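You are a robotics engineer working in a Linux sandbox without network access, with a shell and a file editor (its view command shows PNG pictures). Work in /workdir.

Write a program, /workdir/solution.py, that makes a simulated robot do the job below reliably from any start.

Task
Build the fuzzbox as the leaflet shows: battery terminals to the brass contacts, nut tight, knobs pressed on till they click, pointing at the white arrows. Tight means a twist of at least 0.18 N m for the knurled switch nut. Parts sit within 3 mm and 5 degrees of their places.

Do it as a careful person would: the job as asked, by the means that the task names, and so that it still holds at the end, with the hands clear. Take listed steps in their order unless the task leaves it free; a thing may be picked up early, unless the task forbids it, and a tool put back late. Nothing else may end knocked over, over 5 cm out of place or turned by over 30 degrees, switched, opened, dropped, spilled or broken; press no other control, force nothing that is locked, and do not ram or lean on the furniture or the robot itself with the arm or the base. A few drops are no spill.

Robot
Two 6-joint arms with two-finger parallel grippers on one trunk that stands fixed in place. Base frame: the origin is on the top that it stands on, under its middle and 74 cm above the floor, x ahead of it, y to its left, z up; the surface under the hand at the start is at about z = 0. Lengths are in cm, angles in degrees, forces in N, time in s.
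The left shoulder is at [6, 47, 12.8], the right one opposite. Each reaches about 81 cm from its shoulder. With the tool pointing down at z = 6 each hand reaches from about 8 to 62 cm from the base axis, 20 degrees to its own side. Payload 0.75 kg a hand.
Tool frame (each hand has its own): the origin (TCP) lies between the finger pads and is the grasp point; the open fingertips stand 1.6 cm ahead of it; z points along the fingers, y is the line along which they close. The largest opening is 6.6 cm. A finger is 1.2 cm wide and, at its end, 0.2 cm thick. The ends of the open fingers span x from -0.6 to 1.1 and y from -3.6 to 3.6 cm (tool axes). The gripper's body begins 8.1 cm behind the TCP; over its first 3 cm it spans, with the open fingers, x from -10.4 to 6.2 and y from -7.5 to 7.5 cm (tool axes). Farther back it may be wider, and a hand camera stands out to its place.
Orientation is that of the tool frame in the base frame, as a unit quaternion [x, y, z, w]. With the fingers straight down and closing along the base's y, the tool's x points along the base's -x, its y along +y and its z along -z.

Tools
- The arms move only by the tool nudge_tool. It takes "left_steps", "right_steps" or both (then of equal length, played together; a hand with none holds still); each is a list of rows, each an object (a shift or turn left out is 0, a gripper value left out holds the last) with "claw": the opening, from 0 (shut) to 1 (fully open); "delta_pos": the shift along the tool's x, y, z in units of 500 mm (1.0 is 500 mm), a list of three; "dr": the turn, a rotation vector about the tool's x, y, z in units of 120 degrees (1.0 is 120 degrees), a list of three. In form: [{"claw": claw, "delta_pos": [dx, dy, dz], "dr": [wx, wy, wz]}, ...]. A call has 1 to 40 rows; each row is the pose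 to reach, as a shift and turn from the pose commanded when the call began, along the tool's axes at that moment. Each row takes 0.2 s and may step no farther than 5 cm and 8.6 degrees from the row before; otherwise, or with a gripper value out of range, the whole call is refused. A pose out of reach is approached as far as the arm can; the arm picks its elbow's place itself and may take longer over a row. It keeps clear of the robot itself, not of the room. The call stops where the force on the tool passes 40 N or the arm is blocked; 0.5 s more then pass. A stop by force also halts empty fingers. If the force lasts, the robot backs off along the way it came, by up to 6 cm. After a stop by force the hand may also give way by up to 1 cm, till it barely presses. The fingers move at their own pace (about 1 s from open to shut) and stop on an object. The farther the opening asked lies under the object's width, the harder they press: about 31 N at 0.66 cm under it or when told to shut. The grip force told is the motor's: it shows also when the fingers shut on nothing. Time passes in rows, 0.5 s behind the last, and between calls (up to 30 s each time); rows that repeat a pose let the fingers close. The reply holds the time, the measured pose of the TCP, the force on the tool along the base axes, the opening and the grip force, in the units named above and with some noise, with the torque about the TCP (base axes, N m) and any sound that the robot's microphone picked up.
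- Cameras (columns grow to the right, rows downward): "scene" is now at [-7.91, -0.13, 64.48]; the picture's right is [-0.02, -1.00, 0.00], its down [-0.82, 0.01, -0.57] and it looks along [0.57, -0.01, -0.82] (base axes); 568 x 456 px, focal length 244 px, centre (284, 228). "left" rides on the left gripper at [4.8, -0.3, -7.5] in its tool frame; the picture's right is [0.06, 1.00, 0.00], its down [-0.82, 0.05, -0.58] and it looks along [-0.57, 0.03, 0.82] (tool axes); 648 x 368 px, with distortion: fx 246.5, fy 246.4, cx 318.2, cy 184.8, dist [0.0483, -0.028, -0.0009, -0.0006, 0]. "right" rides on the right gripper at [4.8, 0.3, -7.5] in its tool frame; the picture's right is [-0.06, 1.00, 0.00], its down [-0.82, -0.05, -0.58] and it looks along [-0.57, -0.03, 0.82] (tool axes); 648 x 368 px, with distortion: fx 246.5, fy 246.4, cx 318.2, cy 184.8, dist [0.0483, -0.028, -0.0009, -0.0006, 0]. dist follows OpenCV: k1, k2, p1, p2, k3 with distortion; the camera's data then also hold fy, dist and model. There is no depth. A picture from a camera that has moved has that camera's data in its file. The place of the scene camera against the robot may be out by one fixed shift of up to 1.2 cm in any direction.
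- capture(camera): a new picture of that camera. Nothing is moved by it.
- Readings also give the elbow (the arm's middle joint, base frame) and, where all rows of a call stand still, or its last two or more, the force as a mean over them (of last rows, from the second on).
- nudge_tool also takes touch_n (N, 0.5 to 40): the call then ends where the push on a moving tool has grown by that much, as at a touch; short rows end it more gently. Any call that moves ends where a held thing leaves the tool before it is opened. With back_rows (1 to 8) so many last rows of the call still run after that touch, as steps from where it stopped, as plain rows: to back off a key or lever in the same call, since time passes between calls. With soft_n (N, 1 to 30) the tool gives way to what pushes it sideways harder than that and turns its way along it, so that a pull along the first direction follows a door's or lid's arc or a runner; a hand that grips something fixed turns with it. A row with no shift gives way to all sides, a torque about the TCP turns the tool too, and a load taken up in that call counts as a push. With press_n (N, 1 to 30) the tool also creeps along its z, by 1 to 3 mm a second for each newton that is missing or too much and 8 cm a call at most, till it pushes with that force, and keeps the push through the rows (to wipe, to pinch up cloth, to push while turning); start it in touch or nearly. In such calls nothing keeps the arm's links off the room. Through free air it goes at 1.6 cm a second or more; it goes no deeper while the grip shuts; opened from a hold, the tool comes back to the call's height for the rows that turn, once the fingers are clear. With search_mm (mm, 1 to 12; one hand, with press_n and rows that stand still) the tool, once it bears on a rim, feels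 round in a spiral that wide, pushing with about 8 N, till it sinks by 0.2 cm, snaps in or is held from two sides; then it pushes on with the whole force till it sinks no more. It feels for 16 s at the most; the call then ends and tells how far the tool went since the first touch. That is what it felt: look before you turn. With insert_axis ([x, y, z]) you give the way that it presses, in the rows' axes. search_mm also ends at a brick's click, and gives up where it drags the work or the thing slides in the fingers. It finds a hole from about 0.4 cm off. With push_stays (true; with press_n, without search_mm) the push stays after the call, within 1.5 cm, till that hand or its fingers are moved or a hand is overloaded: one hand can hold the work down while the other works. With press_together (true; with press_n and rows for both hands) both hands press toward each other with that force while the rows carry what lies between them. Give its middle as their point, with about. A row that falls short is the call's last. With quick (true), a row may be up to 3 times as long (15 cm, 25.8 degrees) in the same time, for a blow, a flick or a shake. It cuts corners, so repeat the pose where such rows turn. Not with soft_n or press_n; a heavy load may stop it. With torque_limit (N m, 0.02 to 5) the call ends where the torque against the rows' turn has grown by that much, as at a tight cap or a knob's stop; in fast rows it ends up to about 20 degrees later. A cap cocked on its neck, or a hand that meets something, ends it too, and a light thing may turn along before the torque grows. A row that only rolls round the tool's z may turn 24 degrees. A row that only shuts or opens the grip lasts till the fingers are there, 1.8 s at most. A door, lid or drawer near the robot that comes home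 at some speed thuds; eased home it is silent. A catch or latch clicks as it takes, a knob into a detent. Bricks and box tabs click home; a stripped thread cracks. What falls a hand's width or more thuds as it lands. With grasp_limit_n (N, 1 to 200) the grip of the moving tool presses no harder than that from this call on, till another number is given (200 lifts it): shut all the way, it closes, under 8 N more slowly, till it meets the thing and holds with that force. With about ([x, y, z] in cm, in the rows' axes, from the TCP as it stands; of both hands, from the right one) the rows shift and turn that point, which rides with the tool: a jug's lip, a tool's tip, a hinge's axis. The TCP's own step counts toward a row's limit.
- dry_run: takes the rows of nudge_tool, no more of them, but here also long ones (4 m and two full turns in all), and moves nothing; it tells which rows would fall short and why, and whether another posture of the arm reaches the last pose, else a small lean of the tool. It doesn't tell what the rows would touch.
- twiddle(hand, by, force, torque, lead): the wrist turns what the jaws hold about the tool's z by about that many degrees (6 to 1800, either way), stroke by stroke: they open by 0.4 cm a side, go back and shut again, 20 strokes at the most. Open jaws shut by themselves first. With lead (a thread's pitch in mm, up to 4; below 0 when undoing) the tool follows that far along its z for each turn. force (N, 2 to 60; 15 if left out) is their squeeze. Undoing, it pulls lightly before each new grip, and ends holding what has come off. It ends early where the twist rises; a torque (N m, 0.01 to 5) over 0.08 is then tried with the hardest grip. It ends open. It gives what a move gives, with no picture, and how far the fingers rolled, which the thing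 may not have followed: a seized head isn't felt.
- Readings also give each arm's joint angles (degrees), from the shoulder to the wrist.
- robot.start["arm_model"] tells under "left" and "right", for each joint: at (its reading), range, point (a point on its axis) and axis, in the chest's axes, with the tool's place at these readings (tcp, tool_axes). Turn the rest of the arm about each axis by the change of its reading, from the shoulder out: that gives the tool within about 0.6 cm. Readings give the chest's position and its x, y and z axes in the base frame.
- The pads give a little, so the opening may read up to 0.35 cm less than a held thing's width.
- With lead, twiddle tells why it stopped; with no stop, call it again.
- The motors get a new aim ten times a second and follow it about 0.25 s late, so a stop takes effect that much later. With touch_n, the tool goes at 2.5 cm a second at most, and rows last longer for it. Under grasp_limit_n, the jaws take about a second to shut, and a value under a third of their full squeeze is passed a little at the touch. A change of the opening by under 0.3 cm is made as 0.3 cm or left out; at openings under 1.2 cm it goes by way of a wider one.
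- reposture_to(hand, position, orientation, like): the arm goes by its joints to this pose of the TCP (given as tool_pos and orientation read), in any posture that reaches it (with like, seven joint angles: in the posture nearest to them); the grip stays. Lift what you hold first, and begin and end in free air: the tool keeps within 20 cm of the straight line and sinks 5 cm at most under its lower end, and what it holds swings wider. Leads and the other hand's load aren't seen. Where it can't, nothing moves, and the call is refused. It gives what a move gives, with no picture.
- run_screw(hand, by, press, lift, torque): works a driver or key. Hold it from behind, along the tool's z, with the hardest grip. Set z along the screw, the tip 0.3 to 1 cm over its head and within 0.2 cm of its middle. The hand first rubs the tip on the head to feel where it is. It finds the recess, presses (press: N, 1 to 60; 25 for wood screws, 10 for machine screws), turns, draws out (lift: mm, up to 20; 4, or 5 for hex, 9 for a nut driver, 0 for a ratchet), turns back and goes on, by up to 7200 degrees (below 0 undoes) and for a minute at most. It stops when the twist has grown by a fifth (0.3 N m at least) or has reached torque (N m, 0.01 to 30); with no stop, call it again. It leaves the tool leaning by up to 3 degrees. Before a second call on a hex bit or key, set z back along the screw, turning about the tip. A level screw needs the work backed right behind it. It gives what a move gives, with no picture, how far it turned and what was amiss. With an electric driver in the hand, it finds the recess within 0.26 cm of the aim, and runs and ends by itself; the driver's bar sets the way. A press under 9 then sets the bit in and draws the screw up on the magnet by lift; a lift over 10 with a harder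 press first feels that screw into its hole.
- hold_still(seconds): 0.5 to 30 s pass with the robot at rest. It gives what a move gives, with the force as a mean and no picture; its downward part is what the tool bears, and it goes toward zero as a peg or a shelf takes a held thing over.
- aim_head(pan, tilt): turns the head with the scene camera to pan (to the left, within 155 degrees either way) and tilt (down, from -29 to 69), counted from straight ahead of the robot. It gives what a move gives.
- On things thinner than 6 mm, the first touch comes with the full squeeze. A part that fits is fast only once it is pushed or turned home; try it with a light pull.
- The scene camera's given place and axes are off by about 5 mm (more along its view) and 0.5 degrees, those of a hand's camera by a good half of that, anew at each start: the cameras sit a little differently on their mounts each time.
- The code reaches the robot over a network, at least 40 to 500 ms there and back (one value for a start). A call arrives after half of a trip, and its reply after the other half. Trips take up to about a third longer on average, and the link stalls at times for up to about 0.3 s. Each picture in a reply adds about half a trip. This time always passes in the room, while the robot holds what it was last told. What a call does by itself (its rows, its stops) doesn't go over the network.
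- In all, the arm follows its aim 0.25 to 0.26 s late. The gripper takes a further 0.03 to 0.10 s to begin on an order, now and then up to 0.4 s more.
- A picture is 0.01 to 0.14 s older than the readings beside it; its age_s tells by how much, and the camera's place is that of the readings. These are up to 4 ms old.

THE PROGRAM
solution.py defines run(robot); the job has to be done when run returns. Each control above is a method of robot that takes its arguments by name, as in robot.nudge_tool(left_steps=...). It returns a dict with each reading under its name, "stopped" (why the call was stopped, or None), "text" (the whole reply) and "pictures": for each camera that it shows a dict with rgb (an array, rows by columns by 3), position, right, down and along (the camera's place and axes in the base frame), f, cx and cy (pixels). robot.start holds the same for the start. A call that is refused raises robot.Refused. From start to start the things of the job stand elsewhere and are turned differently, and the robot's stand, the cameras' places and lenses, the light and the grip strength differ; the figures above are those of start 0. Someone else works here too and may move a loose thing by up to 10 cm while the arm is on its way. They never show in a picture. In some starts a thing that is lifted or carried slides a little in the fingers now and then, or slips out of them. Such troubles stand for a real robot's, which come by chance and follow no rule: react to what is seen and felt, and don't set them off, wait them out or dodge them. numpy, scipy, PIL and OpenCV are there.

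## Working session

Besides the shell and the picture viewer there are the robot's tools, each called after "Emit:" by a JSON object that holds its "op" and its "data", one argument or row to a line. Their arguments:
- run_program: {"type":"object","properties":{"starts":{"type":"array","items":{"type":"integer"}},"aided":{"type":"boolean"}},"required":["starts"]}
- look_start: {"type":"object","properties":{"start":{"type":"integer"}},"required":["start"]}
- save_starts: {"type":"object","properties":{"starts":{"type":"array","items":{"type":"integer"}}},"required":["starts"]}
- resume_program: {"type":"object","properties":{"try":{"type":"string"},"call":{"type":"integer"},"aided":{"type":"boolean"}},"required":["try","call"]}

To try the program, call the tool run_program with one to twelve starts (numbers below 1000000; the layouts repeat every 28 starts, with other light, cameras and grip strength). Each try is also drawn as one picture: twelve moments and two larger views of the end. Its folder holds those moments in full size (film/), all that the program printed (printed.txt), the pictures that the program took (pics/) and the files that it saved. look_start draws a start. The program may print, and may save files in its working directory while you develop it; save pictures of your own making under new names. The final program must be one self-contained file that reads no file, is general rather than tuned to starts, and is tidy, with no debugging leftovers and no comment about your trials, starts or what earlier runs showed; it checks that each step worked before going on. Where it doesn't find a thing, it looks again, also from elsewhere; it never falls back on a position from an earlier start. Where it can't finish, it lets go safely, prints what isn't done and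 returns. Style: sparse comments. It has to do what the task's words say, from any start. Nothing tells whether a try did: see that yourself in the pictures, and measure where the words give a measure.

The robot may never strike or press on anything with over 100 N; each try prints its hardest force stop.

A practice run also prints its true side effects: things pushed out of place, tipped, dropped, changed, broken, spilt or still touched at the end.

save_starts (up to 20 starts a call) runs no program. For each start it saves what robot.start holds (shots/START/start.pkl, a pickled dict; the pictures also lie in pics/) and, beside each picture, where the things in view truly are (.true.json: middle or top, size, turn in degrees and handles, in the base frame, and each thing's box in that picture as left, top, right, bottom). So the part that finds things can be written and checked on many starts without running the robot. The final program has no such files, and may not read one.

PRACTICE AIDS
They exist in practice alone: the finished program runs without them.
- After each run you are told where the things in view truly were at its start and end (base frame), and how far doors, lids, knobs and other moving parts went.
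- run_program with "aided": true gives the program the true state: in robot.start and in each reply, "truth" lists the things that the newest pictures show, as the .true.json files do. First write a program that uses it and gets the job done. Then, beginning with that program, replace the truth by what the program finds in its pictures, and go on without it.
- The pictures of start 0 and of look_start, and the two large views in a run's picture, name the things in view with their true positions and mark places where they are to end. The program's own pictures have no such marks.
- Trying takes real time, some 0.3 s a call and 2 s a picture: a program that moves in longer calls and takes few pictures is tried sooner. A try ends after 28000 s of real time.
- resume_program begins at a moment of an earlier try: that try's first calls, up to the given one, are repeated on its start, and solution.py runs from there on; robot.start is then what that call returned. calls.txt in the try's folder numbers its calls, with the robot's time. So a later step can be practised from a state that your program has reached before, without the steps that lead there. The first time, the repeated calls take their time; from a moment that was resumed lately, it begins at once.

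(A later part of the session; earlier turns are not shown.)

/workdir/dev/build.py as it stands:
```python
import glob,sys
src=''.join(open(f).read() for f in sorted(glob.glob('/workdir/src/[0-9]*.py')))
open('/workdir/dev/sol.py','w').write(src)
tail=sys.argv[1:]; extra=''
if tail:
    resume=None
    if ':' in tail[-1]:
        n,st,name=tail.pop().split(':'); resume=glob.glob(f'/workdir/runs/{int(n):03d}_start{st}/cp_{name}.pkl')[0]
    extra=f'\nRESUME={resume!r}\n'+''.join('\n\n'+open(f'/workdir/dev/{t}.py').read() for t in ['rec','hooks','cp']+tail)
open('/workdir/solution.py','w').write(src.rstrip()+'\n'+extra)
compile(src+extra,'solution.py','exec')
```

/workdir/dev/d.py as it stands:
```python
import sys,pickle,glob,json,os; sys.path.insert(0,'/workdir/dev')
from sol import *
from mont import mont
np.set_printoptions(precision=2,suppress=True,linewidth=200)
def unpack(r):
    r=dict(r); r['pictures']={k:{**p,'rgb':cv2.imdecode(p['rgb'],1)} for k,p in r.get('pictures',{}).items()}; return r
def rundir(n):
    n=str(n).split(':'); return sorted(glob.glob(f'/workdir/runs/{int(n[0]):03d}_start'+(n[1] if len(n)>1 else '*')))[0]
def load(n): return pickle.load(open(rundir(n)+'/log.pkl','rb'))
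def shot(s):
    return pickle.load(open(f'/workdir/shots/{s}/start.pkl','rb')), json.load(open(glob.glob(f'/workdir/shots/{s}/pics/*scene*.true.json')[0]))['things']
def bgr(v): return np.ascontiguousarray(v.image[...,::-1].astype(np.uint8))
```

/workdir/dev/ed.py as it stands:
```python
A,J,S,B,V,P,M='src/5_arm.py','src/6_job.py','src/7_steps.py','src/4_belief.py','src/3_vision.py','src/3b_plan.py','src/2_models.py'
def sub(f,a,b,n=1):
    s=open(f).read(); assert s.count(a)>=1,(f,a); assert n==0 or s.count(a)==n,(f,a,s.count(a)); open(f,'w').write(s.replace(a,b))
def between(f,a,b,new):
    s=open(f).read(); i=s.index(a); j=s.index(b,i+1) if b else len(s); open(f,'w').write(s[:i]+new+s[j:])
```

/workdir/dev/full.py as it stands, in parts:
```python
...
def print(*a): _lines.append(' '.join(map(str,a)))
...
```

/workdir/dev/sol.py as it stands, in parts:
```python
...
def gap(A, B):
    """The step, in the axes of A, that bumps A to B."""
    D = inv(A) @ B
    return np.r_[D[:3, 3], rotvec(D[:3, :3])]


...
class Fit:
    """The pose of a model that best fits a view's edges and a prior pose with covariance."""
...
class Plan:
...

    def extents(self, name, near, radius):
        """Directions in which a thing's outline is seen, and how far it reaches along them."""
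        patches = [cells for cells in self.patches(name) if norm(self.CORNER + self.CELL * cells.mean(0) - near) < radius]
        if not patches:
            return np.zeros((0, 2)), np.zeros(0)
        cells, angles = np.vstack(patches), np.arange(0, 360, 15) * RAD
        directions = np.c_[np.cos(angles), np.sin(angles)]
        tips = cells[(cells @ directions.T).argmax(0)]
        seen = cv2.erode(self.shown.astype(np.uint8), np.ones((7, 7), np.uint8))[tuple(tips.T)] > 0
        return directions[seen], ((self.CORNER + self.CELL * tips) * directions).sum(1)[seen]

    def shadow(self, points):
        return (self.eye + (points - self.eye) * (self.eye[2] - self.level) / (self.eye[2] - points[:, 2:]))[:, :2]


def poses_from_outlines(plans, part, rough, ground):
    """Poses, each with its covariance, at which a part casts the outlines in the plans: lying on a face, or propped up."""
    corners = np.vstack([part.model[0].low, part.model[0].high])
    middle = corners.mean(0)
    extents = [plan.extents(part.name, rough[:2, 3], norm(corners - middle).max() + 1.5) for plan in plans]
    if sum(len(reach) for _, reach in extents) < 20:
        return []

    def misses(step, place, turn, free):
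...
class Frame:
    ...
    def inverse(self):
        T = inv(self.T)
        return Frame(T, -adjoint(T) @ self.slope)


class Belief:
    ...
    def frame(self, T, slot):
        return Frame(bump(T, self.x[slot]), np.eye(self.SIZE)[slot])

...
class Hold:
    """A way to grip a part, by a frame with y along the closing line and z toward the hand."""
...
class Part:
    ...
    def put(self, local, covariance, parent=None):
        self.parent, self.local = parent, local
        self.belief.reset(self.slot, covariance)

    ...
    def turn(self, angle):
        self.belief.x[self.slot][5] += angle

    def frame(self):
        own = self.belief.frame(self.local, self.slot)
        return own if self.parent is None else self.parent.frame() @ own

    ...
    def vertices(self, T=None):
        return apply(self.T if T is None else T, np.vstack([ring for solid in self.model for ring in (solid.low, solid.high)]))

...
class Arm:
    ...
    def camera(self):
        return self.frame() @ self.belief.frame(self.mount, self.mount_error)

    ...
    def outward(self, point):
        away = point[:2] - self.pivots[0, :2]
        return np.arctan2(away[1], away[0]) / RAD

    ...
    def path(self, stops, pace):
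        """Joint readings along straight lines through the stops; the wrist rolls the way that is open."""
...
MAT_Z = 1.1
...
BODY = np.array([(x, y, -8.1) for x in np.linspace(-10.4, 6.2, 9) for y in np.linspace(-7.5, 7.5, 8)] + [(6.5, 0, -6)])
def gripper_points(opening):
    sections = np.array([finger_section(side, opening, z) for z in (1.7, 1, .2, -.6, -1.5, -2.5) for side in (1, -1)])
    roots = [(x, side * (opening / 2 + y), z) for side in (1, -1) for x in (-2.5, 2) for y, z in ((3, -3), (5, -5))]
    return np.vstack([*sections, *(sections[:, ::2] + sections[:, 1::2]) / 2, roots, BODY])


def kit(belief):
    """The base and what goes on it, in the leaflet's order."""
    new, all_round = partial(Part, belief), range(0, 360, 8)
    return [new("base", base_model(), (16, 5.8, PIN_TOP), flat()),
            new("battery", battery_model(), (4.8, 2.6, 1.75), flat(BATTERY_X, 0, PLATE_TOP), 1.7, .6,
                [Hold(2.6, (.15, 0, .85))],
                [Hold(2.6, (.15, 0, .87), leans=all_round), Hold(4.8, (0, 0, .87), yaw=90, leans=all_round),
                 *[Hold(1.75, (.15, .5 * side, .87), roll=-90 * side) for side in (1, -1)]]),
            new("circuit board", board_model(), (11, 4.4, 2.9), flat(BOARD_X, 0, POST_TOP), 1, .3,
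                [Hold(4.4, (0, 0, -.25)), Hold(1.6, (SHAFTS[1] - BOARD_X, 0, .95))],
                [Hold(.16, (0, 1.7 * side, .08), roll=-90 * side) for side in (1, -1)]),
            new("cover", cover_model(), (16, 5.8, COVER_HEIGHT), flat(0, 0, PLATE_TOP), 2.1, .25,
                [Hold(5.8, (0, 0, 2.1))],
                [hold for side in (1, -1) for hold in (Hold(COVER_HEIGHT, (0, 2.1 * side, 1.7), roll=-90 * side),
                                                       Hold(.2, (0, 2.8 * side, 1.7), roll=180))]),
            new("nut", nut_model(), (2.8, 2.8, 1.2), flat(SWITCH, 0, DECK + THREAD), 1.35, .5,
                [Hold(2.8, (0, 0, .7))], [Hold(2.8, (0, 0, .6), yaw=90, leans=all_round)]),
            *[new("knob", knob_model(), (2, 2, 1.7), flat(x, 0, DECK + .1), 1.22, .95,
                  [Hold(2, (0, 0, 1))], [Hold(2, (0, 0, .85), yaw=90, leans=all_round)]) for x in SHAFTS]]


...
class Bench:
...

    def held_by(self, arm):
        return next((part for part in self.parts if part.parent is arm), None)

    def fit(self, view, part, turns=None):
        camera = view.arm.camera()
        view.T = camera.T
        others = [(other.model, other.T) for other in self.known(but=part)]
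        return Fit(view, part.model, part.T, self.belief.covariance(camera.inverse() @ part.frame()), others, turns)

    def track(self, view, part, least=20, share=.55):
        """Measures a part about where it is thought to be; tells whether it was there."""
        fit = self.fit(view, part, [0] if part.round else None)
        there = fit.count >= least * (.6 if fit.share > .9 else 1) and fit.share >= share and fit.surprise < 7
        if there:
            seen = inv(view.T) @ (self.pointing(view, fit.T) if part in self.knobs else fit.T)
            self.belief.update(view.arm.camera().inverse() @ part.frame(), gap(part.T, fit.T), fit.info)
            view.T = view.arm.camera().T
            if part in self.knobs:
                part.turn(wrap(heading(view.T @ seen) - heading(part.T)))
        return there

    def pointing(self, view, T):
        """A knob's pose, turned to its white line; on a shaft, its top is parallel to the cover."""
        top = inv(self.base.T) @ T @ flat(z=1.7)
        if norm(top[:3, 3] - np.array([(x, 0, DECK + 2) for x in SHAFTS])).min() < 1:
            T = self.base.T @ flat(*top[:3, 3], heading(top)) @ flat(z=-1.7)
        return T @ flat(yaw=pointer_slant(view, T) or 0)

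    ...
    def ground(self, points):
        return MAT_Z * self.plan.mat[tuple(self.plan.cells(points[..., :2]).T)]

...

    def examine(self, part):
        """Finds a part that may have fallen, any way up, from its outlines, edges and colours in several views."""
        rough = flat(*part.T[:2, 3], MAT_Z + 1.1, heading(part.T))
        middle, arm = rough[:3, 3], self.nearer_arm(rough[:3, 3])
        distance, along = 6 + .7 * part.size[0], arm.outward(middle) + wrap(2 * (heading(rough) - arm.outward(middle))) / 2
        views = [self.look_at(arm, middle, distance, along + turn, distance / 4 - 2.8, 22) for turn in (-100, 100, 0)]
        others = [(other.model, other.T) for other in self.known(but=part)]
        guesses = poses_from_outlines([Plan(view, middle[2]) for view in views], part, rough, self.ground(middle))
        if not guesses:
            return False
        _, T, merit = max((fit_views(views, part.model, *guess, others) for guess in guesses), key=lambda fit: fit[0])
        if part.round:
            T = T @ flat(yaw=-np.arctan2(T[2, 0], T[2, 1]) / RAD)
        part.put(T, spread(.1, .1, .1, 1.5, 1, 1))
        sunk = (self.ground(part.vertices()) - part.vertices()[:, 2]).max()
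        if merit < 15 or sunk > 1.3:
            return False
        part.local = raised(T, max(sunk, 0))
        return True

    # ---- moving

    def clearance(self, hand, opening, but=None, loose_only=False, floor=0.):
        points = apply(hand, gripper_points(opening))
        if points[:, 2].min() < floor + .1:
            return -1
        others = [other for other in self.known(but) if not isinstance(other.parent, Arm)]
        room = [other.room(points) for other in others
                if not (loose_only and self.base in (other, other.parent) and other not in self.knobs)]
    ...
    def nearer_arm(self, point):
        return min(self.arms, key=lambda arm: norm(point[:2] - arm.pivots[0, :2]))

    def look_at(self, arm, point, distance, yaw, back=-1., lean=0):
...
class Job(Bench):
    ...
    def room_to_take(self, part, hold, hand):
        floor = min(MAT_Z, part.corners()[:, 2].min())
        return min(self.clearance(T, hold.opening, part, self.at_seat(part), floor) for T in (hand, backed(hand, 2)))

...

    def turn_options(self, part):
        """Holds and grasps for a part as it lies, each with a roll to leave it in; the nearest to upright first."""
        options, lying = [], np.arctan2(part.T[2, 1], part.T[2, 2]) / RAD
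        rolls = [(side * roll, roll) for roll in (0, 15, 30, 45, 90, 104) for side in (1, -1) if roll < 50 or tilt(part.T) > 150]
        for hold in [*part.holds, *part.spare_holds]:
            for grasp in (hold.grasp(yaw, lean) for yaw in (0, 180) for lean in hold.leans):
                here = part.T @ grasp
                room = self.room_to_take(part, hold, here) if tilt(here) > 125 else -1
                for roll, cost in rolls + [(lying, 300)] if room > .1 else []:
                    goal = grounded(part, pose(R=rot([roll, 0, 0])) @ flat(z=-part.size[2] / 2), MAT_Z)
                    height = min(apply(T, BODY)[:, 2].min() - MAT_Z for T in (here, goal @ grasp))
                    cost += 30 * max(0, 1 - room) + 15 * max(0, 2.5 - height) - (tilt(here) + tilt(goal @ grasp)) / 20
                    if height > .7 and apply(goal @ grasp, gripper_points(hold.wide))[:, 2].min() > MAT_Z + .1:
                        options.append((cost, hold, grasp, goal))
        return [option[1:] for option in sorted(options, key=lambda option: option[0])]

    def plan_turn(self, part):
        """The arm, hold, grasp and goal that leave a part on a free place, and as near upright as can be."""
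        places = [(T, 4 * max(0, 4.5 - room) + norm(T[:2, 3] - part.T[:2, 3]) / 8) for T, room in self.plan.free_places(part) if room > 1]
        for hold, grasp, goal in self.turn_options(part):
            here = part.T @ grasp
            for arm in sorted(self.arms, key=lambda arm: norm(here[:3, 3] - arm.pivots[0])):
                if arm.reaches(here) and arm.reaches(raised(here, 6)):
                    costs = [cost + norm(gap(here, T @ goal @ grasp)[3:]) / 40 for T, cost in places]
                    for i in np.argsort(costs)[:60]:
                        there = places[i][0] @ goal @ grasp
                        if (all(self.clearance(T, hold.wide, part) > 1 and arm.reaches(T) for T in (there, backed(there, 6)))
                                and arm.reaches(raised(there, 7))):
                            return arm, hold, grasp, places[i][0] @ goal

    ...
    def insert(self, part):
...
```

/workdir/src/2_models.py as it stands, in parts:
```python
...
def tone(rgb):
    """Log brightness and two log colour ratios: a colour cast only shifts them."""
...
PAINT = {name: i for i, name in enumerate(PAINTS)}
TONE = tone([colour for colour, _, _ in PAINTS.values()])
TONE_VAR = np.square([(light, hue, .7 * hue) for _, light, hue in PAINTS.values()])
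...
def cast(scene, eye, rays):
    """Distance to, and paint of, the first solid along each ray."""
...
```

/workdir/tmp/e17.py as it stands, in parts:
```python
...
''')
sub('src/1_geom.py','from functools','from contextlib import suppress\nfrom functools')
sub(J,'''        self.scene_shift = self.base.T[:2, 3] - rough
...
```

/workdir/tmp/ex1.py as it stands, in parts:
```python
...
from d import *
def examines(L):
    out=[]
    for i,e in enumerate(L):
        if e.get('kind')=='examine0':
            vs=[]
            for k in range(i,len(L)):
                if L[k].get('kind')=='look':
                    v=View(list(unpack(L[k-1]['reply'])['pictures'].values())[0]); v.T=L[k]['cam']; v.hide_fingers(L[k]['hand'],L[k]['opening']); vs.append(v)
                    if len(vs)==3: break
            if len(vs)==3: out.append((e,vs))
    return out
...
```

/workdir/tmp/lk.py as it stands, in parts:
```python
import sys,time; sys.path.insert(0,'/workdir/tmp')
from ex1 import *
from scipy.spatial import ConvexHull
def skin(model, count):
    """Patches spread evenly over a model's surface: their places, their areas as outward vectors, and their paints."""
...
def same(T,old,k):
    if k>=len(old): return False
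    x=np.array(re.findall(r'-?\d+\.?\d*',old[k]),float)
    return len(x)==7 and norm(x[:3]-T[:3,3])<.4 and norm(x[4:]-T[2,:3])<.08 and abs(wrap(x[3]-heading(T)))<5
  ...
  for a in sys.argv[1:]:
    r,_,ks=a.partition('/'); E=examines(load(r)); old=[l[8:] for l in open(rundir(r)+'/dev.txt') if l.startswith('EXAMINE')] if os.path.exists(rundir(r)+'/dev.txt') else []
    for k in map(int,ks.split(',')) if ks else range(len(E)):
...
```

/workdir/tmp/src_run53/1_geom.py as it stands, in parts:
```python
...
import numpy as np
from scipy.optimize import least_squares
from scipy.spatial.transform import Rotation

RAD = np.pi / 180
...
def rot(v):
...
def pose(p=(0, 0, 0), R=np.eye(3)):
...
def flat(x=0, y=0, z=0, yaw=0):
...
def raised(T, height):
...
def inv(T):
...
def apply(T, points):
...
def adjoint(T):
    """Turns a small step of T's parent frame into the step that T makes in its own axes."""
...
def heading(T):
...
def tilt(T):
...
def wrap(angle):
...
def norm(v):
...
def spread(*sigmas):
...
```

```bash
cd /workdir && python3 - <<'E'
import sys; sys.path.insert(0,'dev')
from ed import *
G='src/1_geom.py'
sub(G,'from scipy.optimize import least_squares\n','from scipy.spatial import ConvexHull\n')
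between(P,'    def extents','    def shadow','')
between(P,'def poses_from_outlines',None,'''# ---------------------------------------------------------------- fallen parts

def skin(model, count=700):
    """Patches spread evenly over a model's painted surface: their places, their areas as outward vectors, their paints."""
    hulls = {solid: ConvexHull(np.vstack([solid.low, solid.high])) for solid in model if solid.paint != PAINT["any"]}
    corners, normals, paints = map(np.array, zip(*[(hull.points[face], plane[:3], solid.paint) for solid, hull in hulls.items()
                                                   for face, plane in zip(hull.simplices, hull.equations)]))
    areas = np.cumsum(norm(np.cross(corners[:, 1] - corners[:, 0], corners[:, 2] - corners[:, 0]))) / 2
    i = np.searchsorted(areas, (np.arange(count) + .5) / count * areas[-1])
    shares = np.diff(np.sort(np.outer(np.arange(count), (.7549, .5698)) % 1), prepend=0, append=1)
    points, normals = (shares[..., None] * corners[i]).sum(1), normals[i]
    bare = np.all([((points + .002 * normals) @ solid.normals.T - solid.offsets).max(1) > 0 for solid in hulls], 0)
    return points[bare], normals[bare] * areas[-1] / count, paints[i][bare]


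def paint_gains(view, others):
    """For every other pixel: how much better each paint explains it than what is known to be there, and how far that is."""
    tones = view.tone[::2, ::2]
    rays = view.rays(2 * np.argwhere(np.isfinite(tones[..., 0]))[:, ::-1])
    depth, paint = (a.reshape(tones.shape[:2]) for a in cast(others, view.T[:3, 3], rays))
    match = 1 / (1 + ((tones - TONE[:, None, None]) ** 2 / TONE_VAR[:, None, None]) @ (.04, .1, .1))
    match[PAINT["mirror"]] = .5
    known = np.where(np.isinf(depth), match[[PAINT["mat"], PAINT["wood"]]].max(0), np.take_along_axis(match, paint[None], 0)[0])
    return (match - known) * np.pad(view.free[::2, ::2][1:-1, 1:-1], 1), depth


def grounded(part, T, ground):
    return raised(T, ground - part.vertices(T)[:, 2].min())


class Fallen:
    """Finds how a part lies, any way up: by its colours in several views, then by its edges."""

    FLIPS = [pose(R=rot(turn)) for turn in np.vstack([np.zeros(3), 180 * np.eye(3)])]

    def __init__(self, part, views, others, near, ground):
        self.part, self.views, self.others, self.ground = part, views, others, ground
        self.middle, self.skin = flat(z=part.size[2] / 2), skin(part.model)
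        self.gains = [paint_gains(view, others) for view in views]
        best = self.evolve(near)
        fits = [self.refine(*guess) for flip in self.FLIPS for guess in self.guesses(best @ flip)]
        self.merit, self.likeness, self.T = max(fits, key=lambda fit: fit[0] + fit[1])

    def score(self, poses):
        (points, areas, paints), total = self.skin, 0
        for view, (gains, depth) in zip(self.views, self.gains):
            T = (inv(view.T) @ poses).swapaxes(1, 2)
            seen = points @ T[:, :3, :3] + T[:, 3:, :3]
            pixels = np.maximum(-(areas @ T[:, :3, :3] * seen).sum(2), 0) / seen[..., 2] ** 3 * view.focal.prod()
            u, v = np.moveaxis(np.clip(view.pixels(seen) / 2 + .5, 0, np.subtract(depth.shape[::-1], 1)).astype(int), -1, 0)
            total += (pixels * gains[paints, v, u] * (seen[..., 2] < depth[v, u] + .3)).sum(1) / 25
        return total

    def evolve(self, near):
        """The pose of the part's middle that scores best after rounds of flips, spins and ever smaller random steps."""
        rng, body = np.random.default_rng(0), self.part.model[0]
        corners = apply(inv(self.middle), np.vstack([body.low, body.high]))
        poses = np.array([pose(near + (1 + self.part.size[0] / 5) * rng.normal(size=3) * [1, 1, 0], R)
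                          for R in Rotation.random(96, rng).as_matrix()])
        for size in np.geomspace(1.5, .05, 30):
            brood = poses[:, None] @ np.array([*self.FLIPS, flat(yaw=rng.uniform(0, 360)), *[np.eye(4)] * 11])
            steps = size * rng.normal(size=(len(poses), 11, 6)) * rng.random((len(poses), 11, 1))
            brood[:, 5:, :3, :3] @= rot(40 * steps[..., 3:].reshape(-1, 3)).reshape(-1, 11, 3, 3)
            brood[:, 5:, :3, 3] += steps[..., :3]
            brood[..., 2, 3] = np.maximum(brood[..., 2, 3], self.ground - (brood[..., 2, :3] @ corners.T).min(2))
            scores = self.score(brood.reshape(-1, 4, 4) @ inv(self.middle)).reshape(len(poses), -1)
            fittest = np.argsort(-scores.max(1))[:max(12, len(poses) * 9 // 10)]
            poses = brood[fittest, scores[fittest].argmax(1)]
        return poses[0]

    def guesses(self, middle):
        """A pose with its covariance, as it is, and laid on the nearest face."""
        up, A = middle[2, :3], adjoint(inv(self.middle))
        yield middle @ inv(self.middle), A @ spread(.2, .2, .2, 5, 5, 5) @ A.T
        face = up * [1, 1, 0] if self.part.round and abs(up[2]) < .7 else up * (abs(up) == abs(up).max())
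        level = middle @ pose(R=Rotation.align_vectors([up], [face])[0].as_matrix()) @ inv(self.middle)
        A = adjoint(pose(-middle[:3, 3]) @ level)
        yield grounded(self.part, level, self.ground), A @ spread(.3, .3, .05, .3, .3, 4) @ A.T

    def refine(self, T, covariance):
        between_views = spread(.05, .05, .05, .5, .5, .5)
        for view in 2 * self.views:
            fit = Fit(view, self.part.model, T, covariance, self.others, [0])
            T, covariance = fit.T, np.linalg.inv(np.linalg.inv(covariance) + fit.info) + between_views
        merit = sum(Fit(view, self.part.model, T, between_views, self.others, [0]).merit for view in self.views)
        return merit, self.score(T[None])[0], T


''')
between(J,'    def examine','    # ---- moving','''    def examine(self, part):
        """Finds a part that may have fallen, from three sides."""
        middle = np.r_[part.T[:2, 3], MAT_Z + 1.1]
        arm = self.nearer_arm(middle)
        distance, along = 6 + .7 * part.size[0], arm.outward(middle) + wrap(2 * (heading(part.T) - arm.outward(middle))) / 2
        views = [self.look_at(arm, middle, distance, along + turn, distance / 4 - 2.8, 22) for turn in (-100, 100, 0)]
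        found = Fallen(part, views, self.scene(but=part), middle, self.ground(middle))
        sunk = (self.ground(part.vertices(found.T)) - part.vertices(found.T)[:, 2]).max()
        part.put(raised(found.T, max(sunk, 0)), spread(.1, .1, .1, 1.5, 1, 1))
        return found.merit > 20 and sunk < 1.3

''')
sub(J,'''        others = [(other.model, other.T) for other in self.known(but=part)]
        return Fit(view, part.model, part.T, self.belief.covariance(camera.inverse() @ part.frame()), others, turns)''',
'''        return Fit(view, part.model, part.T, self.belief.covariance(camera.inverse() @ part.frame()), self.scene(but=part), turns)''')
sub(J,'''    def held_by''','''    def scene(self, but):
        return [(part.model, part.T) for part in self.known(but)]

    def held_by''')
sub(J,'''        if there:
            seen = inv(view.T) @ (self.pointing(view, fit.T) if part in self.knobs else fit.T)
''','''        if there:
            points = part in self.knobs and tilt(fit.T) < 30
            seen = inv(view.T) @ (self.pointing(view, fit.T) if points else fit.T)
''')
sub(J,'''            if part in self.knobs:
                part.turn(''','''            if points:
                part.turn(''')
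sub(J,'''[Hold(2.8, (0, 0, .7))], [Hold(2.8, (0, 0, .6), yaw=90, leans=all_round)]),''','''[Hold(2.8, (0, 0, .7))], [Hold(2.8, (0, 0, z), yaw=90, leans=all_round) for z in (.35, .85)]),''')
between(S,'    def turn_options','    def plan_turn','''    def turn_options(self, part):
        """Holds and grasps for a part as it lies, each with a roll to leave it in; the nearest to upright first."""
        options, spins, up = [], [0], part.T[2, :3]
        if part.round:
            spins = -np.arctan2(up[0], up[1]) / RAD + np.arange(0, 180, 30 if abs(up[2]) > .8 else 180)
        rolls = [(side * roll, roll) for roll in (0, 15, 30, 45, 90, 104) for side in (1, -1) if roll < 50 or tilt(part.T) > 150]
        for spin in (flat(yaw=spin) for spin in spins):
            lying = np.arctan2(*(part.T @ spin)[2, 1:3]) / RAD
            goals = [(grounded(part, pose(R=rot([roll, 0, 0])) @ inv(spin) @ flat(z=-part.size[2] / 2), MAT_Z), cost)
                     for roll, cost in rolls + [(lying, 300)]]
            for hold in [*part.holds, *part.spare_holds]:
                for grasp in (spin @ hold.grasp(yaw, lean) for yaw in (0, 180) for lean in hold.leans):
                    here = part.T @ grasp
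                    room = self.room_to_take(part, hold, here) if tilt(here) > 125 else -1
                    for goal, cost in goals if room > .1 else []:
                        height = min(apply(T, BODY)[:, 2].min() - MAT_Z for T in (here, goal @ grasp))
                        cost += 30 * max(0, 1 - room) + 15 * max(0, 2.5 - height) - (tilt(here) + tilt(goal @ grasp)) / 20
                        if height > .7 and apply(goal @ grasp, gripper_points(hold.wide))[:, 2].min() > MAT_Z + .1:
                            options.append((cost, hold, grasp, goal))
        return [option[1:] for option in sorted(options, key=lambda option: option[0])]

''')
E
python3 -c "import numpy,scipy; print(numpy.__version__,scipy.__version__)"; python3 dev/build.py; cat > tmp/lk3.py <<'E'
import sys,time,re; sys.path.insert(0,'/workdir/tmp')
from ex1 import *
parts=kit(Belief())
for a in sys.argv[1:]:
    r,_,ks=a.partition('/'); E=examines(load(r)); old=[l[8:] for l in open(rundir(r)+'/dev.txt') if l.startswith('EXAMINE')]
    for k in map(int,ks.split(',')) if ks else range(len(E)):
        e,vs=E[k]; part=parts[e['idx']]; others=[(p.model,T) for p,T in zip(parts,e['all']) if T is not None and p is not part]
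        rough=np.r_[e['rough'][:2,3],2.2]; g=MAT_Z if rough[0]>13 and abs(rough[1]-4)<33 else 0
        t=time.time(); f=Fallen(part,vs,others,rough,g); T=f.T; mid=apply(T,(0,0,part.size[2]/2))
        x=np.array(re.findall(r'-?\d+\.?\d*',old[k]),float) if k<len(old) else []
        same=len(x)==7 and norm(x[:3]-T[:3,3])<.55 and norm(abs(x[4:])-abs(T[2,:3]))<.1 and x[6]*T[2,2]>-.1
        print(r,k,part.name[:3],'E%.0f L%.0f'%(f.merit,f.likeness),'same' if same else f'{mid.round(1)} z{T[:3,2]} low {part.vertices(T)[:,2].min()-g:.1f} | '+(old[k].strip().replace(part.name,'') if k<len(old) else f"{e['rough'][:3,2]}"),flush=True,end='; ' if same else '\n')
E
(timeout 570 python3 tmp/lk3.py 51:12 52:3/0 52:8/0 53:3 53:9 51:17 51:21 51:13 51:14 51:19 51:22 51:23 > tmp/o1.txt &
timeout 570 python3 tmp/lk3.py 42:5 43:5/0,1,2,7 46:5 41:5 45:6 47:10 48:7 > tmp/o2.txt; wait); cat tmp/o1.txt tmp/o2.txt;  python3 dev/build.py full x15
```

```text
2.3.5 1.16.1
51:12 0 bat E123 L230 [30.7  7.2  2.7] z[ 0.3  -0.2   0.93] low -0.1 |  False [30.24  8.26  2.17] yaw 24 up [0.04 0.99 0.12]
51:12 1 bat E125 L228 [30.7  7.3  2.7] z[ 0.3  -0.19  0.93] low -0.1 |  False [30.39  8.24  2.26] yaw 12 up [ 0.02  0.99 -0.16]
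51:12 2 bat E109 L233 [30.6  7.3  2.6] z[ 0.29 -0.19  0.94] low -0.1 |  True [30.94  7.18  3.64] yaw 29 up [-0.22 -0.36 -0.91]
51:12 3 bat E149 L146 same; 51:12 4 bat E135 L235 same; 51:12 5 cir E237 L121 same; 51:12 6 cov E332 L857 same; 52:3 0 kno E69 L76 [ 41.2 -14.8   1.9] z[ 0.77 -0.63  0.03] low -0.3 | [ 0.79 -0.61  0.  ]
52:8 0 kno E54 L87 [39.3 -4.2  1.9] z[ 0.88 -0.47 -0.  ] low -0.2 | [ 0.88 -0.47  0.  ]
53:3 0 kno E84 L68 [40.1 -1.9  1.8] z[-0.01  0.03  1.  ] low -0.1 | [ 0.  0. -1.]
53:3 1 kno E74 L76 [38.3  1.6  2. ] z[-0.01 -1.    0.04] low -0.2 | [ 0.    0.97 -0.24]
53:9 0 kno E93 L66 [38.   0.   1.9] z[-0.01 -0.02  1.  ] low -0.1 | [ 0.  0. -1.]
53:9 1 kno E90 L70 [38.   4.   1.9] z[-0.02 -0.02  1.  ] low -0.1 | [ 0.  0. -1.]
51:17 0 kno E-3 L71 [26.7  3.2  3.2] z[ 0.09 -0.94  0.34] low 0.8 |  False [23.8  -3.55 -0.46] yaw 73 up [-0.    0.66 -0.75]
51:17 1 kno E-22 L72 [26.7 -7.9  7.5] z[ 0.37  0.92 -0.13] low 5.4 |  False [ 20.22 -12.92   1.39] yaw -86 up [-0.    1.   -0.01]
51:17 2 kno E-32 L-6 [ 22.5 -15.1   2.7] z[0.8  0.31 0.51] low 0.3 |  False [ 24.02 -20.92   1.56] yaw -96 up [ 0.    1.   -0.07]
51:17 3 kno E-17 L44 [25.6 -3.5  2. ] z[0.08 0.99 0.06] low -0.2 |  False [24.09 -3.48  2.25] yaw -92 up [0.   1.   0.01]
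51:21 0 nut E10 L56 [27.6 -1.   5.9] z[ 0.15 -0.27  0.95] low 3.9 |  False [29.59 -2.07  0.8 ] yaw -119 up [0.   0.02 1.  ]
51:21 1 nut E0 L-0 [40.1 -8.3  2.4] z[0.71 0.06 0.71] low 0.1 |  False [ 38.83 -16.48   1.63] yaw -51 up [0.   0.99 0.11]
51:21 2 nut E0 L0 [43.4 -5.3  3.8] z[0.49 0.45 0.75] low 1.6 |  False [34.65 -9.78  1.73] yaw 96 up [-0.    0.96  0.29]
51:21 3 nut E-11 L91 [28.2  1.3  7.1] z[-0.48  0.43 -0.77] low 4.7 |  False [38.21 -1.14  2.31] yaw -158 up [ 0.  0. -1.]
51:13 0 cir E279 L169 same; 51:13 1 cov E368 L515 same; 51:14 0 cov E42 L730 [19.6  5.4  3. ] z[ 0.05 -0.06 -1.  ] low -0.4 |  True [19.86  5.48  0.97] yaw -101 up [-0.05  0.21  0.98]
51:19 0 cir E207 L135 same; 51:19 1 cir E297 L209 same; 51:22 0 cov E200 L653 [21.2  9.4  3.3] z[ 0.46  0.02 -0.89] low -1.2 |  True [21.83  9.54  2.01] yaw -77 up [0.1  0.42 0.9 ]
51:23 0 cir E287 L223 same; 51:23 1 cir E253 L130 same; 51:23 2 cir E267 L207 same; 42:5 0 cov E99 L513 same; 42:5 1 cov E207 L587 same; 42:5 2 cov E330 L586 same; 42:5 3 cov E255 L558 same; 42:5 4 cov E167 L472 same; 42:5 5 cov E313 L617 same; 42:5 6 cov E190 L584 same; 42:5 7 cov E214 L537 same; 42:5 8 cov E196 L559 same; 42:5 9 cov E202 L581 same; 43:5 0 cov E126 L519 [10.   6.   1.3] z[ 0.01 -0.01 -1.  ] low -0.5 |  True [10.16  6.02  3.62] yaw -85 up [ 0.02  0.03 -1.  ]
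43:5 1 cov E208 L500 same; 43:5 2 cov E233 L493 same; 43:5 7 cov E221 L512 same; 46:5 0 cov E98 L517 same; 46:5 1 cov E257 L535 same; 46:5 2 cov E410 L689 same; 41:5 0 cov E106 L531 same; 41:5 1 cov E16 L517 [13.8  7.2  1.9] z[ 0.16  0.01 -0.99] low -1.4 |  True [13.53  7.2   3.78] yaw 94 up [ 0.02  0.02 -1.  ]
45:6 0 bat E92 L76 same; 45:6 1 bat E144 L103 same; 45:6 2 bat E121 L139 same; 47:10 0 cir E278 L83 same; 48:7 0 cir E272 L114 same; 
```

```bash
cd /workdir && python3 - <<'E'
import sys; sys.path.insert(0,'dev')
from ed import *
sub(P,'''        best = self.evolve(near)
        fits = [self.refine(*guess) for flip in self.FLIPS for guess in self.guesses(best @ flip)]
''','''        best, *rest = self.evolve(near)
        rivals = [T for T in rest if min(norm(gap(best @ flip, T)[3:]) for flip in self.FLIPS) > 12]
        fits = [self.refine(*guess) for T, flip in product([best] + rivals[:1], self.FLIPS) for guess in self.guesses(T @ flip)]
''')
sub(P,'''"""The pose of the part's middle that scores best after rounds of flips, spins and ever smaller random steps."""''','''"""Poses of the part's middle that score best after rounds of flips, spins and ever smaller random steps."""''')
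sub(P,'''        rng, body = np.random.default_rng(0), self.part.model[0]
        corners = apply(inv(self.middle), np.vstack([body.low, body.high]))
''','''        rng = np.random.default_rng(0)
''')
sub(P,'''            brood[..., 2, 3] = np.maximum(brood[..., 2, 3], self.ground - (brood[..., 2, :3] @ corners.T).min(2))
''','')
sub(P,'        return poses[0]\n','        return poses\n')
E
python3 dev/build.py; (timeout 570 python3 tmp/lk3.py 51:12 52:3/0 52:8/0 53:3/1 51:13 51:14 51:19 51:22 51:23 51:20 > tmp/o1.txt &
timeout 570 python3 tmp/lk3.py 42:5 43:5/0,1,2,7 46:5 41:5 45:6 47:10 48:7 33:5 34:3/0,1,2 > tmp/o2.txt; wait); cat tmp/o1.txt tmp/o2.txt;  python3 dev/build.py full x15
```

```text
51:12 0 bat E123 L230 [30.7  7.2  2.7] z[ 0.3  -0.2   0.93] low -0.1 |  False [30.24  8.26  2.17] yaw 24 up [0.04 0.99 0.12]
51:12 1 bat E125 L228 [30.7  7.3  2.7] z[ 0.3  -0.19  0.93] low -0.1 |  False [30.39  8.24  2.26] yaw 12 up [ 0.02  0.99 -0.16]
51:12 2 bat E112 L233 [30.6  7.3  2.6] z[ 0.29 -0.19  0.94] low -0.1 |  True [30.94  7.18  3.64] yaw 29 up [-0.22 -0.36 -0.91]
51:12 3 bat E140 L146 same; 51:12 4 bat E135 L235 same; 51:12 5 cir E238 L120 same; 51:12 6 cov E331 L857 same; 52:3 0 kno E63 L76 [ 41.2 -14.8   1.9] z[ 0.77 -0.64  0.04] low -0.3 | [ 0.79 -0.61  0.  ]
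52:8 0 kno E57 L89 [39.4 -4.2  1.9] z[ 0.88 -0.47  0.03] low -0.2 | [ 0.88 -0.47  0.  ]
53:3 1 kno E74 L75 [38.3  1.6  2. ] z[-0.01 -1.    0.05] low -0.2 | [ 0.    0.97 -0.24]
51:13 0 cir E282 L170 same; 51:13 1 cov E367 L515 same; 51:14 0 cov E260 L763 same; 51:19 0 cir E12 L52 [26.4  5.7  0.6] z[ 0.8   0.35 -0.49] low -3.5 |  True [24.62  5.1   2.78] yaw -91 up [-0.    0.76  0.65]
51:19 1 cir E299 L208 same; 51:22 0 cov E267 L618 same; 51:23 0 cir E288 L223 same; 51:23 1 cir E253 L130 same; 51:23 2 cir E269 L206 same; 51:20 0 cov E260 L561 same; 42:5 0 cov E108 L520 same; 42:5 1 cov E208 L583 same; 42:5 2 cov E330 L585 same; 42:5 3 cov E255 L556 same; 42:5 4 cov E164 L469 same; 42:5 5 cov E311 L617 same; 42:5 6 cov E192 L586 same; 42:5 7 cov E211 L537 same; 42:5 8 cov E195 L559 same; 42:5 9 cov E201 L583 same; 43:5 0 cov E125 L535 [10.1  6.   1.3] z[ 0.05  0.   -1.  ] low -0.5 |  True [10.16  6.02  3.62] yaw -85 up [ 0.02  0.03 -1.  ]
43:5 1 cov E210 L500 [34.3 23.9  2.4] z[-0.01  0.02 -1.  ] low -0.5 |  True [34.21 23.99  4.67] yaw 150 up [-0.02 -0.   -1.  ]
43:5 2 cov E235 L497 same; 43:5 7 cov E219 L518 same; 46:5 0 cov E100 L517 same; 46:5 1 cov E255 L534 same; 46:5 2 cov E409 L689 same; 41:5 0 cov E105 L546 same; 41:5 1 cov E98 L509 [13.6  7.1  1.4] z[ 0.01 -0.01 -1.  ] low -1.5 |  True [13.53  7.2   3.78] yaw 94 up [ 0.02  0.02 -1.  ]
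45:6 0 bat E92 L75 same; 45:6 1 bat E144 L103 same; 45:6 2 bat E121 L141 same; 47:10 0 cir E273 L83 same; 48:7 0 cir E271 L115 same; 34:3 0 bat E156 L187 [30.5  7.5  2.4] z[0.48 0.03 0.88] low -0.2 |  True [30.68  7.1   1.81] yaw -89 up [-0.09  0.33 -0.94]
34:3 1 bat E119 L137 [31.5 17.   2. ] z[-0.02  0.02  1.  ] low -0.1 |  True [31.74 16.02 -0.74] yaw -91 up [ 0.06  0.05 -1.  ]
34:3 2 bat E115 L133 [31.4 17.1  2.1] z[-0.01 -0.    1.  ] low 0.1 |  True [30.3  16.14  1.27] yaw 121 up [1.   0.04 0.02]
```

Emit:
{"op": "run_program", "data": {
  "starts": [3,9]
}}

```text
start 3: the program ran to its end; ended at 266 s after 143 calls; force stops 0; side effects: none; picture: runs/054_start3/film.png
truly, at the start (base frame, cm): yellow pedal battery middle [34.8, 23.9, 2.0], turned -5.0 degrees; fuzz circuit board middle [26.5, -17.0, 3.6], turned -90.0 degrees; orange pedal cover middle [36.8, 31.0, 2.8], turned 7.0 degrees; knurled switch nut middle [42.3, 11.8, 1.7], turned 36.0 degrees; black pedal knob middle [43.3, -5.4, 2.0], turned -110.0 degrees; black pedal knob middle [38.3, -10.2, 2.0], turned 147.0 degrees; black pedal knob middle [41.5, -14.6, 2.0], turned 125.0 degrees; pedal base middle [27.5, 4.0, 4.1], turned -90.0 degrees; pedal parts board middle [34.0, 4.0, 1.1], turned -90.0 degrees; fuzzbox leaflet middle [58.5, 4.0, 13.3], turned -90.0 degrees; teal t-shirt middle [59.2, -34.8, 4.4], its own corners (two of the hem, then the upper outer ends) [[49.8, -35.6, 0.3], [60.2, -32.9, 0.2], [51.1, -47.6, 1.2], [52.3, -28.8, 0.1]], the middle of its top edge [70.2, -38.0, 0.5], 12% lying open
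truly, at the end (base frame, cm): yellow pedal battery middle [34.8, 23.9, 2.0], turned -5.0 degrees; fuzz circuit board middle [26.5, -17.0, 3.6], turned -90.0 degrees; orange pedal cover middle [36.8, 31.0, 2.8], turned 7.0 degrees; knurled switch nut middle [36.0, 8.1, 1.7], turned 22.0 degrees; black pedal knob middle [35.3, 0.2, 2.0], turned 113.0 degrees; black pedal knob middle [38.3, -10.2, 2.0], turned 147.0 degrees; black pedal knob middle [41.5, -14.6, 2.0], turned 125.0 degrees; teal t-shirt middle [59.2, -34.8, 4.4], its own corners (two of the hem, then the upper outer ends) [[49.8, -35.6, 0.3], [60.2, -32.9, 0.2], [51.1, -47.6, 1.2], [52.3, -28.8, 0.1]], the middle of its top edge [70.2, -38.0, 0.5], 12% lying open; pedal base middle [27.5, 4.0, 4.1], turned -90.0 degrees; pedal parts board middle [34.0, 4.0, 1.1], turned -90.0 degrees
TURN nut l w2.8 36>40 t180>104 goal [38.   12.58  2.69]; TURN nut r w2.8 40>34 t104>30 goal [35.7   8.    1.57]; TURN nut l w2.8 6>24 t30>0 goal [38.   0.   1.1]; TURN kno r w2 44>32 t180>104 goal [38.   -2.82  2.38]; TURN kno l w2 32>27 t104>45 goal [35.4   0.    1.81]; TURN kno l w2 5>40 t45>0 goal [40.   4.   1.1]

start 9: the program ran to its end; ended at 270 s after 134 calls; force stops 0; side effects: none; picture: runs/054_start9/film.png
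truly, at the start (base frame, cm): yellow pedal battery middle [39.3, 27.8, 2.0], turned -36.0 degrees; fuzz circuit board middle [26.5, -17.0, 3.6], turned -90.0 degrees; orange pedal cover middle [27.5, 24.5, 2.8], turned -94.0 degrees; knurled switch nut middle [37.4, 21.8, 1.7], turned 117.0 degrees; black pedal knob middle [37.5, -2.0, 2.0], turned -65.0 degrees; black pedal knob middle [34.8, -6.1, 2.0], turned -87.0 degrees; black pedal knob middle [37.9, -11.7, 2.0], turned 77.0 degrees; pedal base middle [27.5, 4.0, 4.1], turned -90.0 degrees; pedal parts board middle [34.0, 4.0, 1.1], turned -90.0 degrees; fuzzbox leaflet middle [59.7, 2.8, 13.3], turned -88.0 degrees; teal t-shirt middle [59.2, -34.8, 4.4], its own corners (two of the hem, then the upper outer ends) [[49.8, -35.6, 0.3], [60.2, -32.9, 0.2], [51.1, -47.6, 1.2], [52.3, -28.8, 0.1]], the middle of its top edge [70.2, -38.0, 0.5], 12% lying open
truly, at the end (base frame, cm): yellow pedal battery middle [39.3, 27.8, 2.0], turned -36.0 degrees; fuzz circuit board middle [26.5, -17.0, 3.6], turned -90.0 degrees; orange pedal cover middle [27.5, 24.5, 2.8], turned -94.0 degrees; knurled switch nut middle [38.5, 12.2, 1.7], turned 67.0 degrees; black pedal knob middle [38.6, 11.9, 3.2], turned 68.0 degrees; black pedal knob middle [34.8, -6.1, 2.0], turned -87.0 degrees; black pedal knob middle [37.9, -11.7, 2.0], turned 77.0 degrees; teal t-shirt middle [59.2, -34.8, 4.4], its own corners (two of the hem, then the upper outer ends) [[49.8, -35.6, 0.3], [60.2, -32.9, 0.2], [51.1, -47.6, 1.2], [52.3, -28.8, 0.1]], the middle of its top edge [70.2, -38.0, 0.5], 12% lying open; pedal base middle [27.5, 4.0, 4.1], turned -90.0 degrees; pedal parts board middle [34.0, 4.0, 1.1], turned -90.0 degrees
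TURN nut l w2.8 28>48 t180>104 goal [36.58 12.    2.69]; TURN nut l w2.8 40>34 t104>30 goal [38.   11.7   1.57]; TURN nut l w2.8 6>24 t30>0 goal [38.  12.   1.1]; TURN kno l w2 44>32 t180>104 goal [38.    9.18  2.38]; TURN kno l w2 40>34 t104>30 goal [38.   11.57  1.6 ]; TURN kno l w2 30>0 t30>0 goal [38.  12.   1.1]
```

```bash
cd /workdir && python3 - <<'E'
import sys; sys.path.insert(0,'dev')
from ed import *
sub(P,'''        rng = np.random.default_rng(0)
''','''        rng, vertices = np.random.default_rng(0), self.part.vertices(inv(self.middle))
''')
sub(P,'''            scores = self.score(''','''            brood[..., 2, 3] = np.maximum(brood[..., 2, 3], -(brood[..., 2, :3] @ vertices.T).min(2))
            scores = self.score(''')
E
python3 dev/build.py; python3 tmp/ex5.py 54:3/0 54:9/0 54:3/1 54:3/3; (timeout 500 python3 tmp/lk3.py 54:3 51:19/0 51:14 > tmp/o1.txt & timeout 500 python3 tmp/lk3.py 54:9 51:22 > tmp/o2.txt; wait); cat tmp/o1.txt tmp/o2.txt
```

```text
54:3 0 nut E68 L-12 [38.3 12.1  2.4] z[ 0.08  1.   -0.02] low -0.0 | [ 0.   -0.97 -0.24]
54:3 1 nut E114 L5 [35.8  7.9  1.8] z[-0.01 -0.01 -1.  ] low 0.0 | [ 0.5  -0.    0.87]
54:3 2 kno E17 L64 [38.5 -2.2  1.8] z[ 0.46 -0.2  -0.87] low -0.5 | [ 0.    0.97 -0.24]
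54:3 3 kno E75 L74 [35.2  0.   2. ] z[ 0.   -0.01 -1.  ] low 0.1 | [ 0.71 -0.    0.71]
51:19 0 cir E219 L130 same; 51:14 0 cov E260 L763 same; 54:9 0 nut E-6 L0 [36.9 12.5  2.3] z[ 0.16  0.99 -0.02] low -0.1 | [-0.97  0.   -0.24]
54:9 1 nut E-68 L-1 [39.9 13.6  1.7] z[ 0. -0. -1.] low 0.0 | [0.   0.5  0.87]
54:9 2 kno E16 L53 [38.2  9.8  1.9] z[ 0.51 -0.01 -0.86] low -0.4 | [ 0.    0.97 -0.24]
54:9 3 kno E4 L44 [38.3 11.7  3.7] z[-0.98 -0.18  0.1 ] low 1.5 | [0.   0.5  0.87]
51:22 0 cov E269 L619 same; 
```

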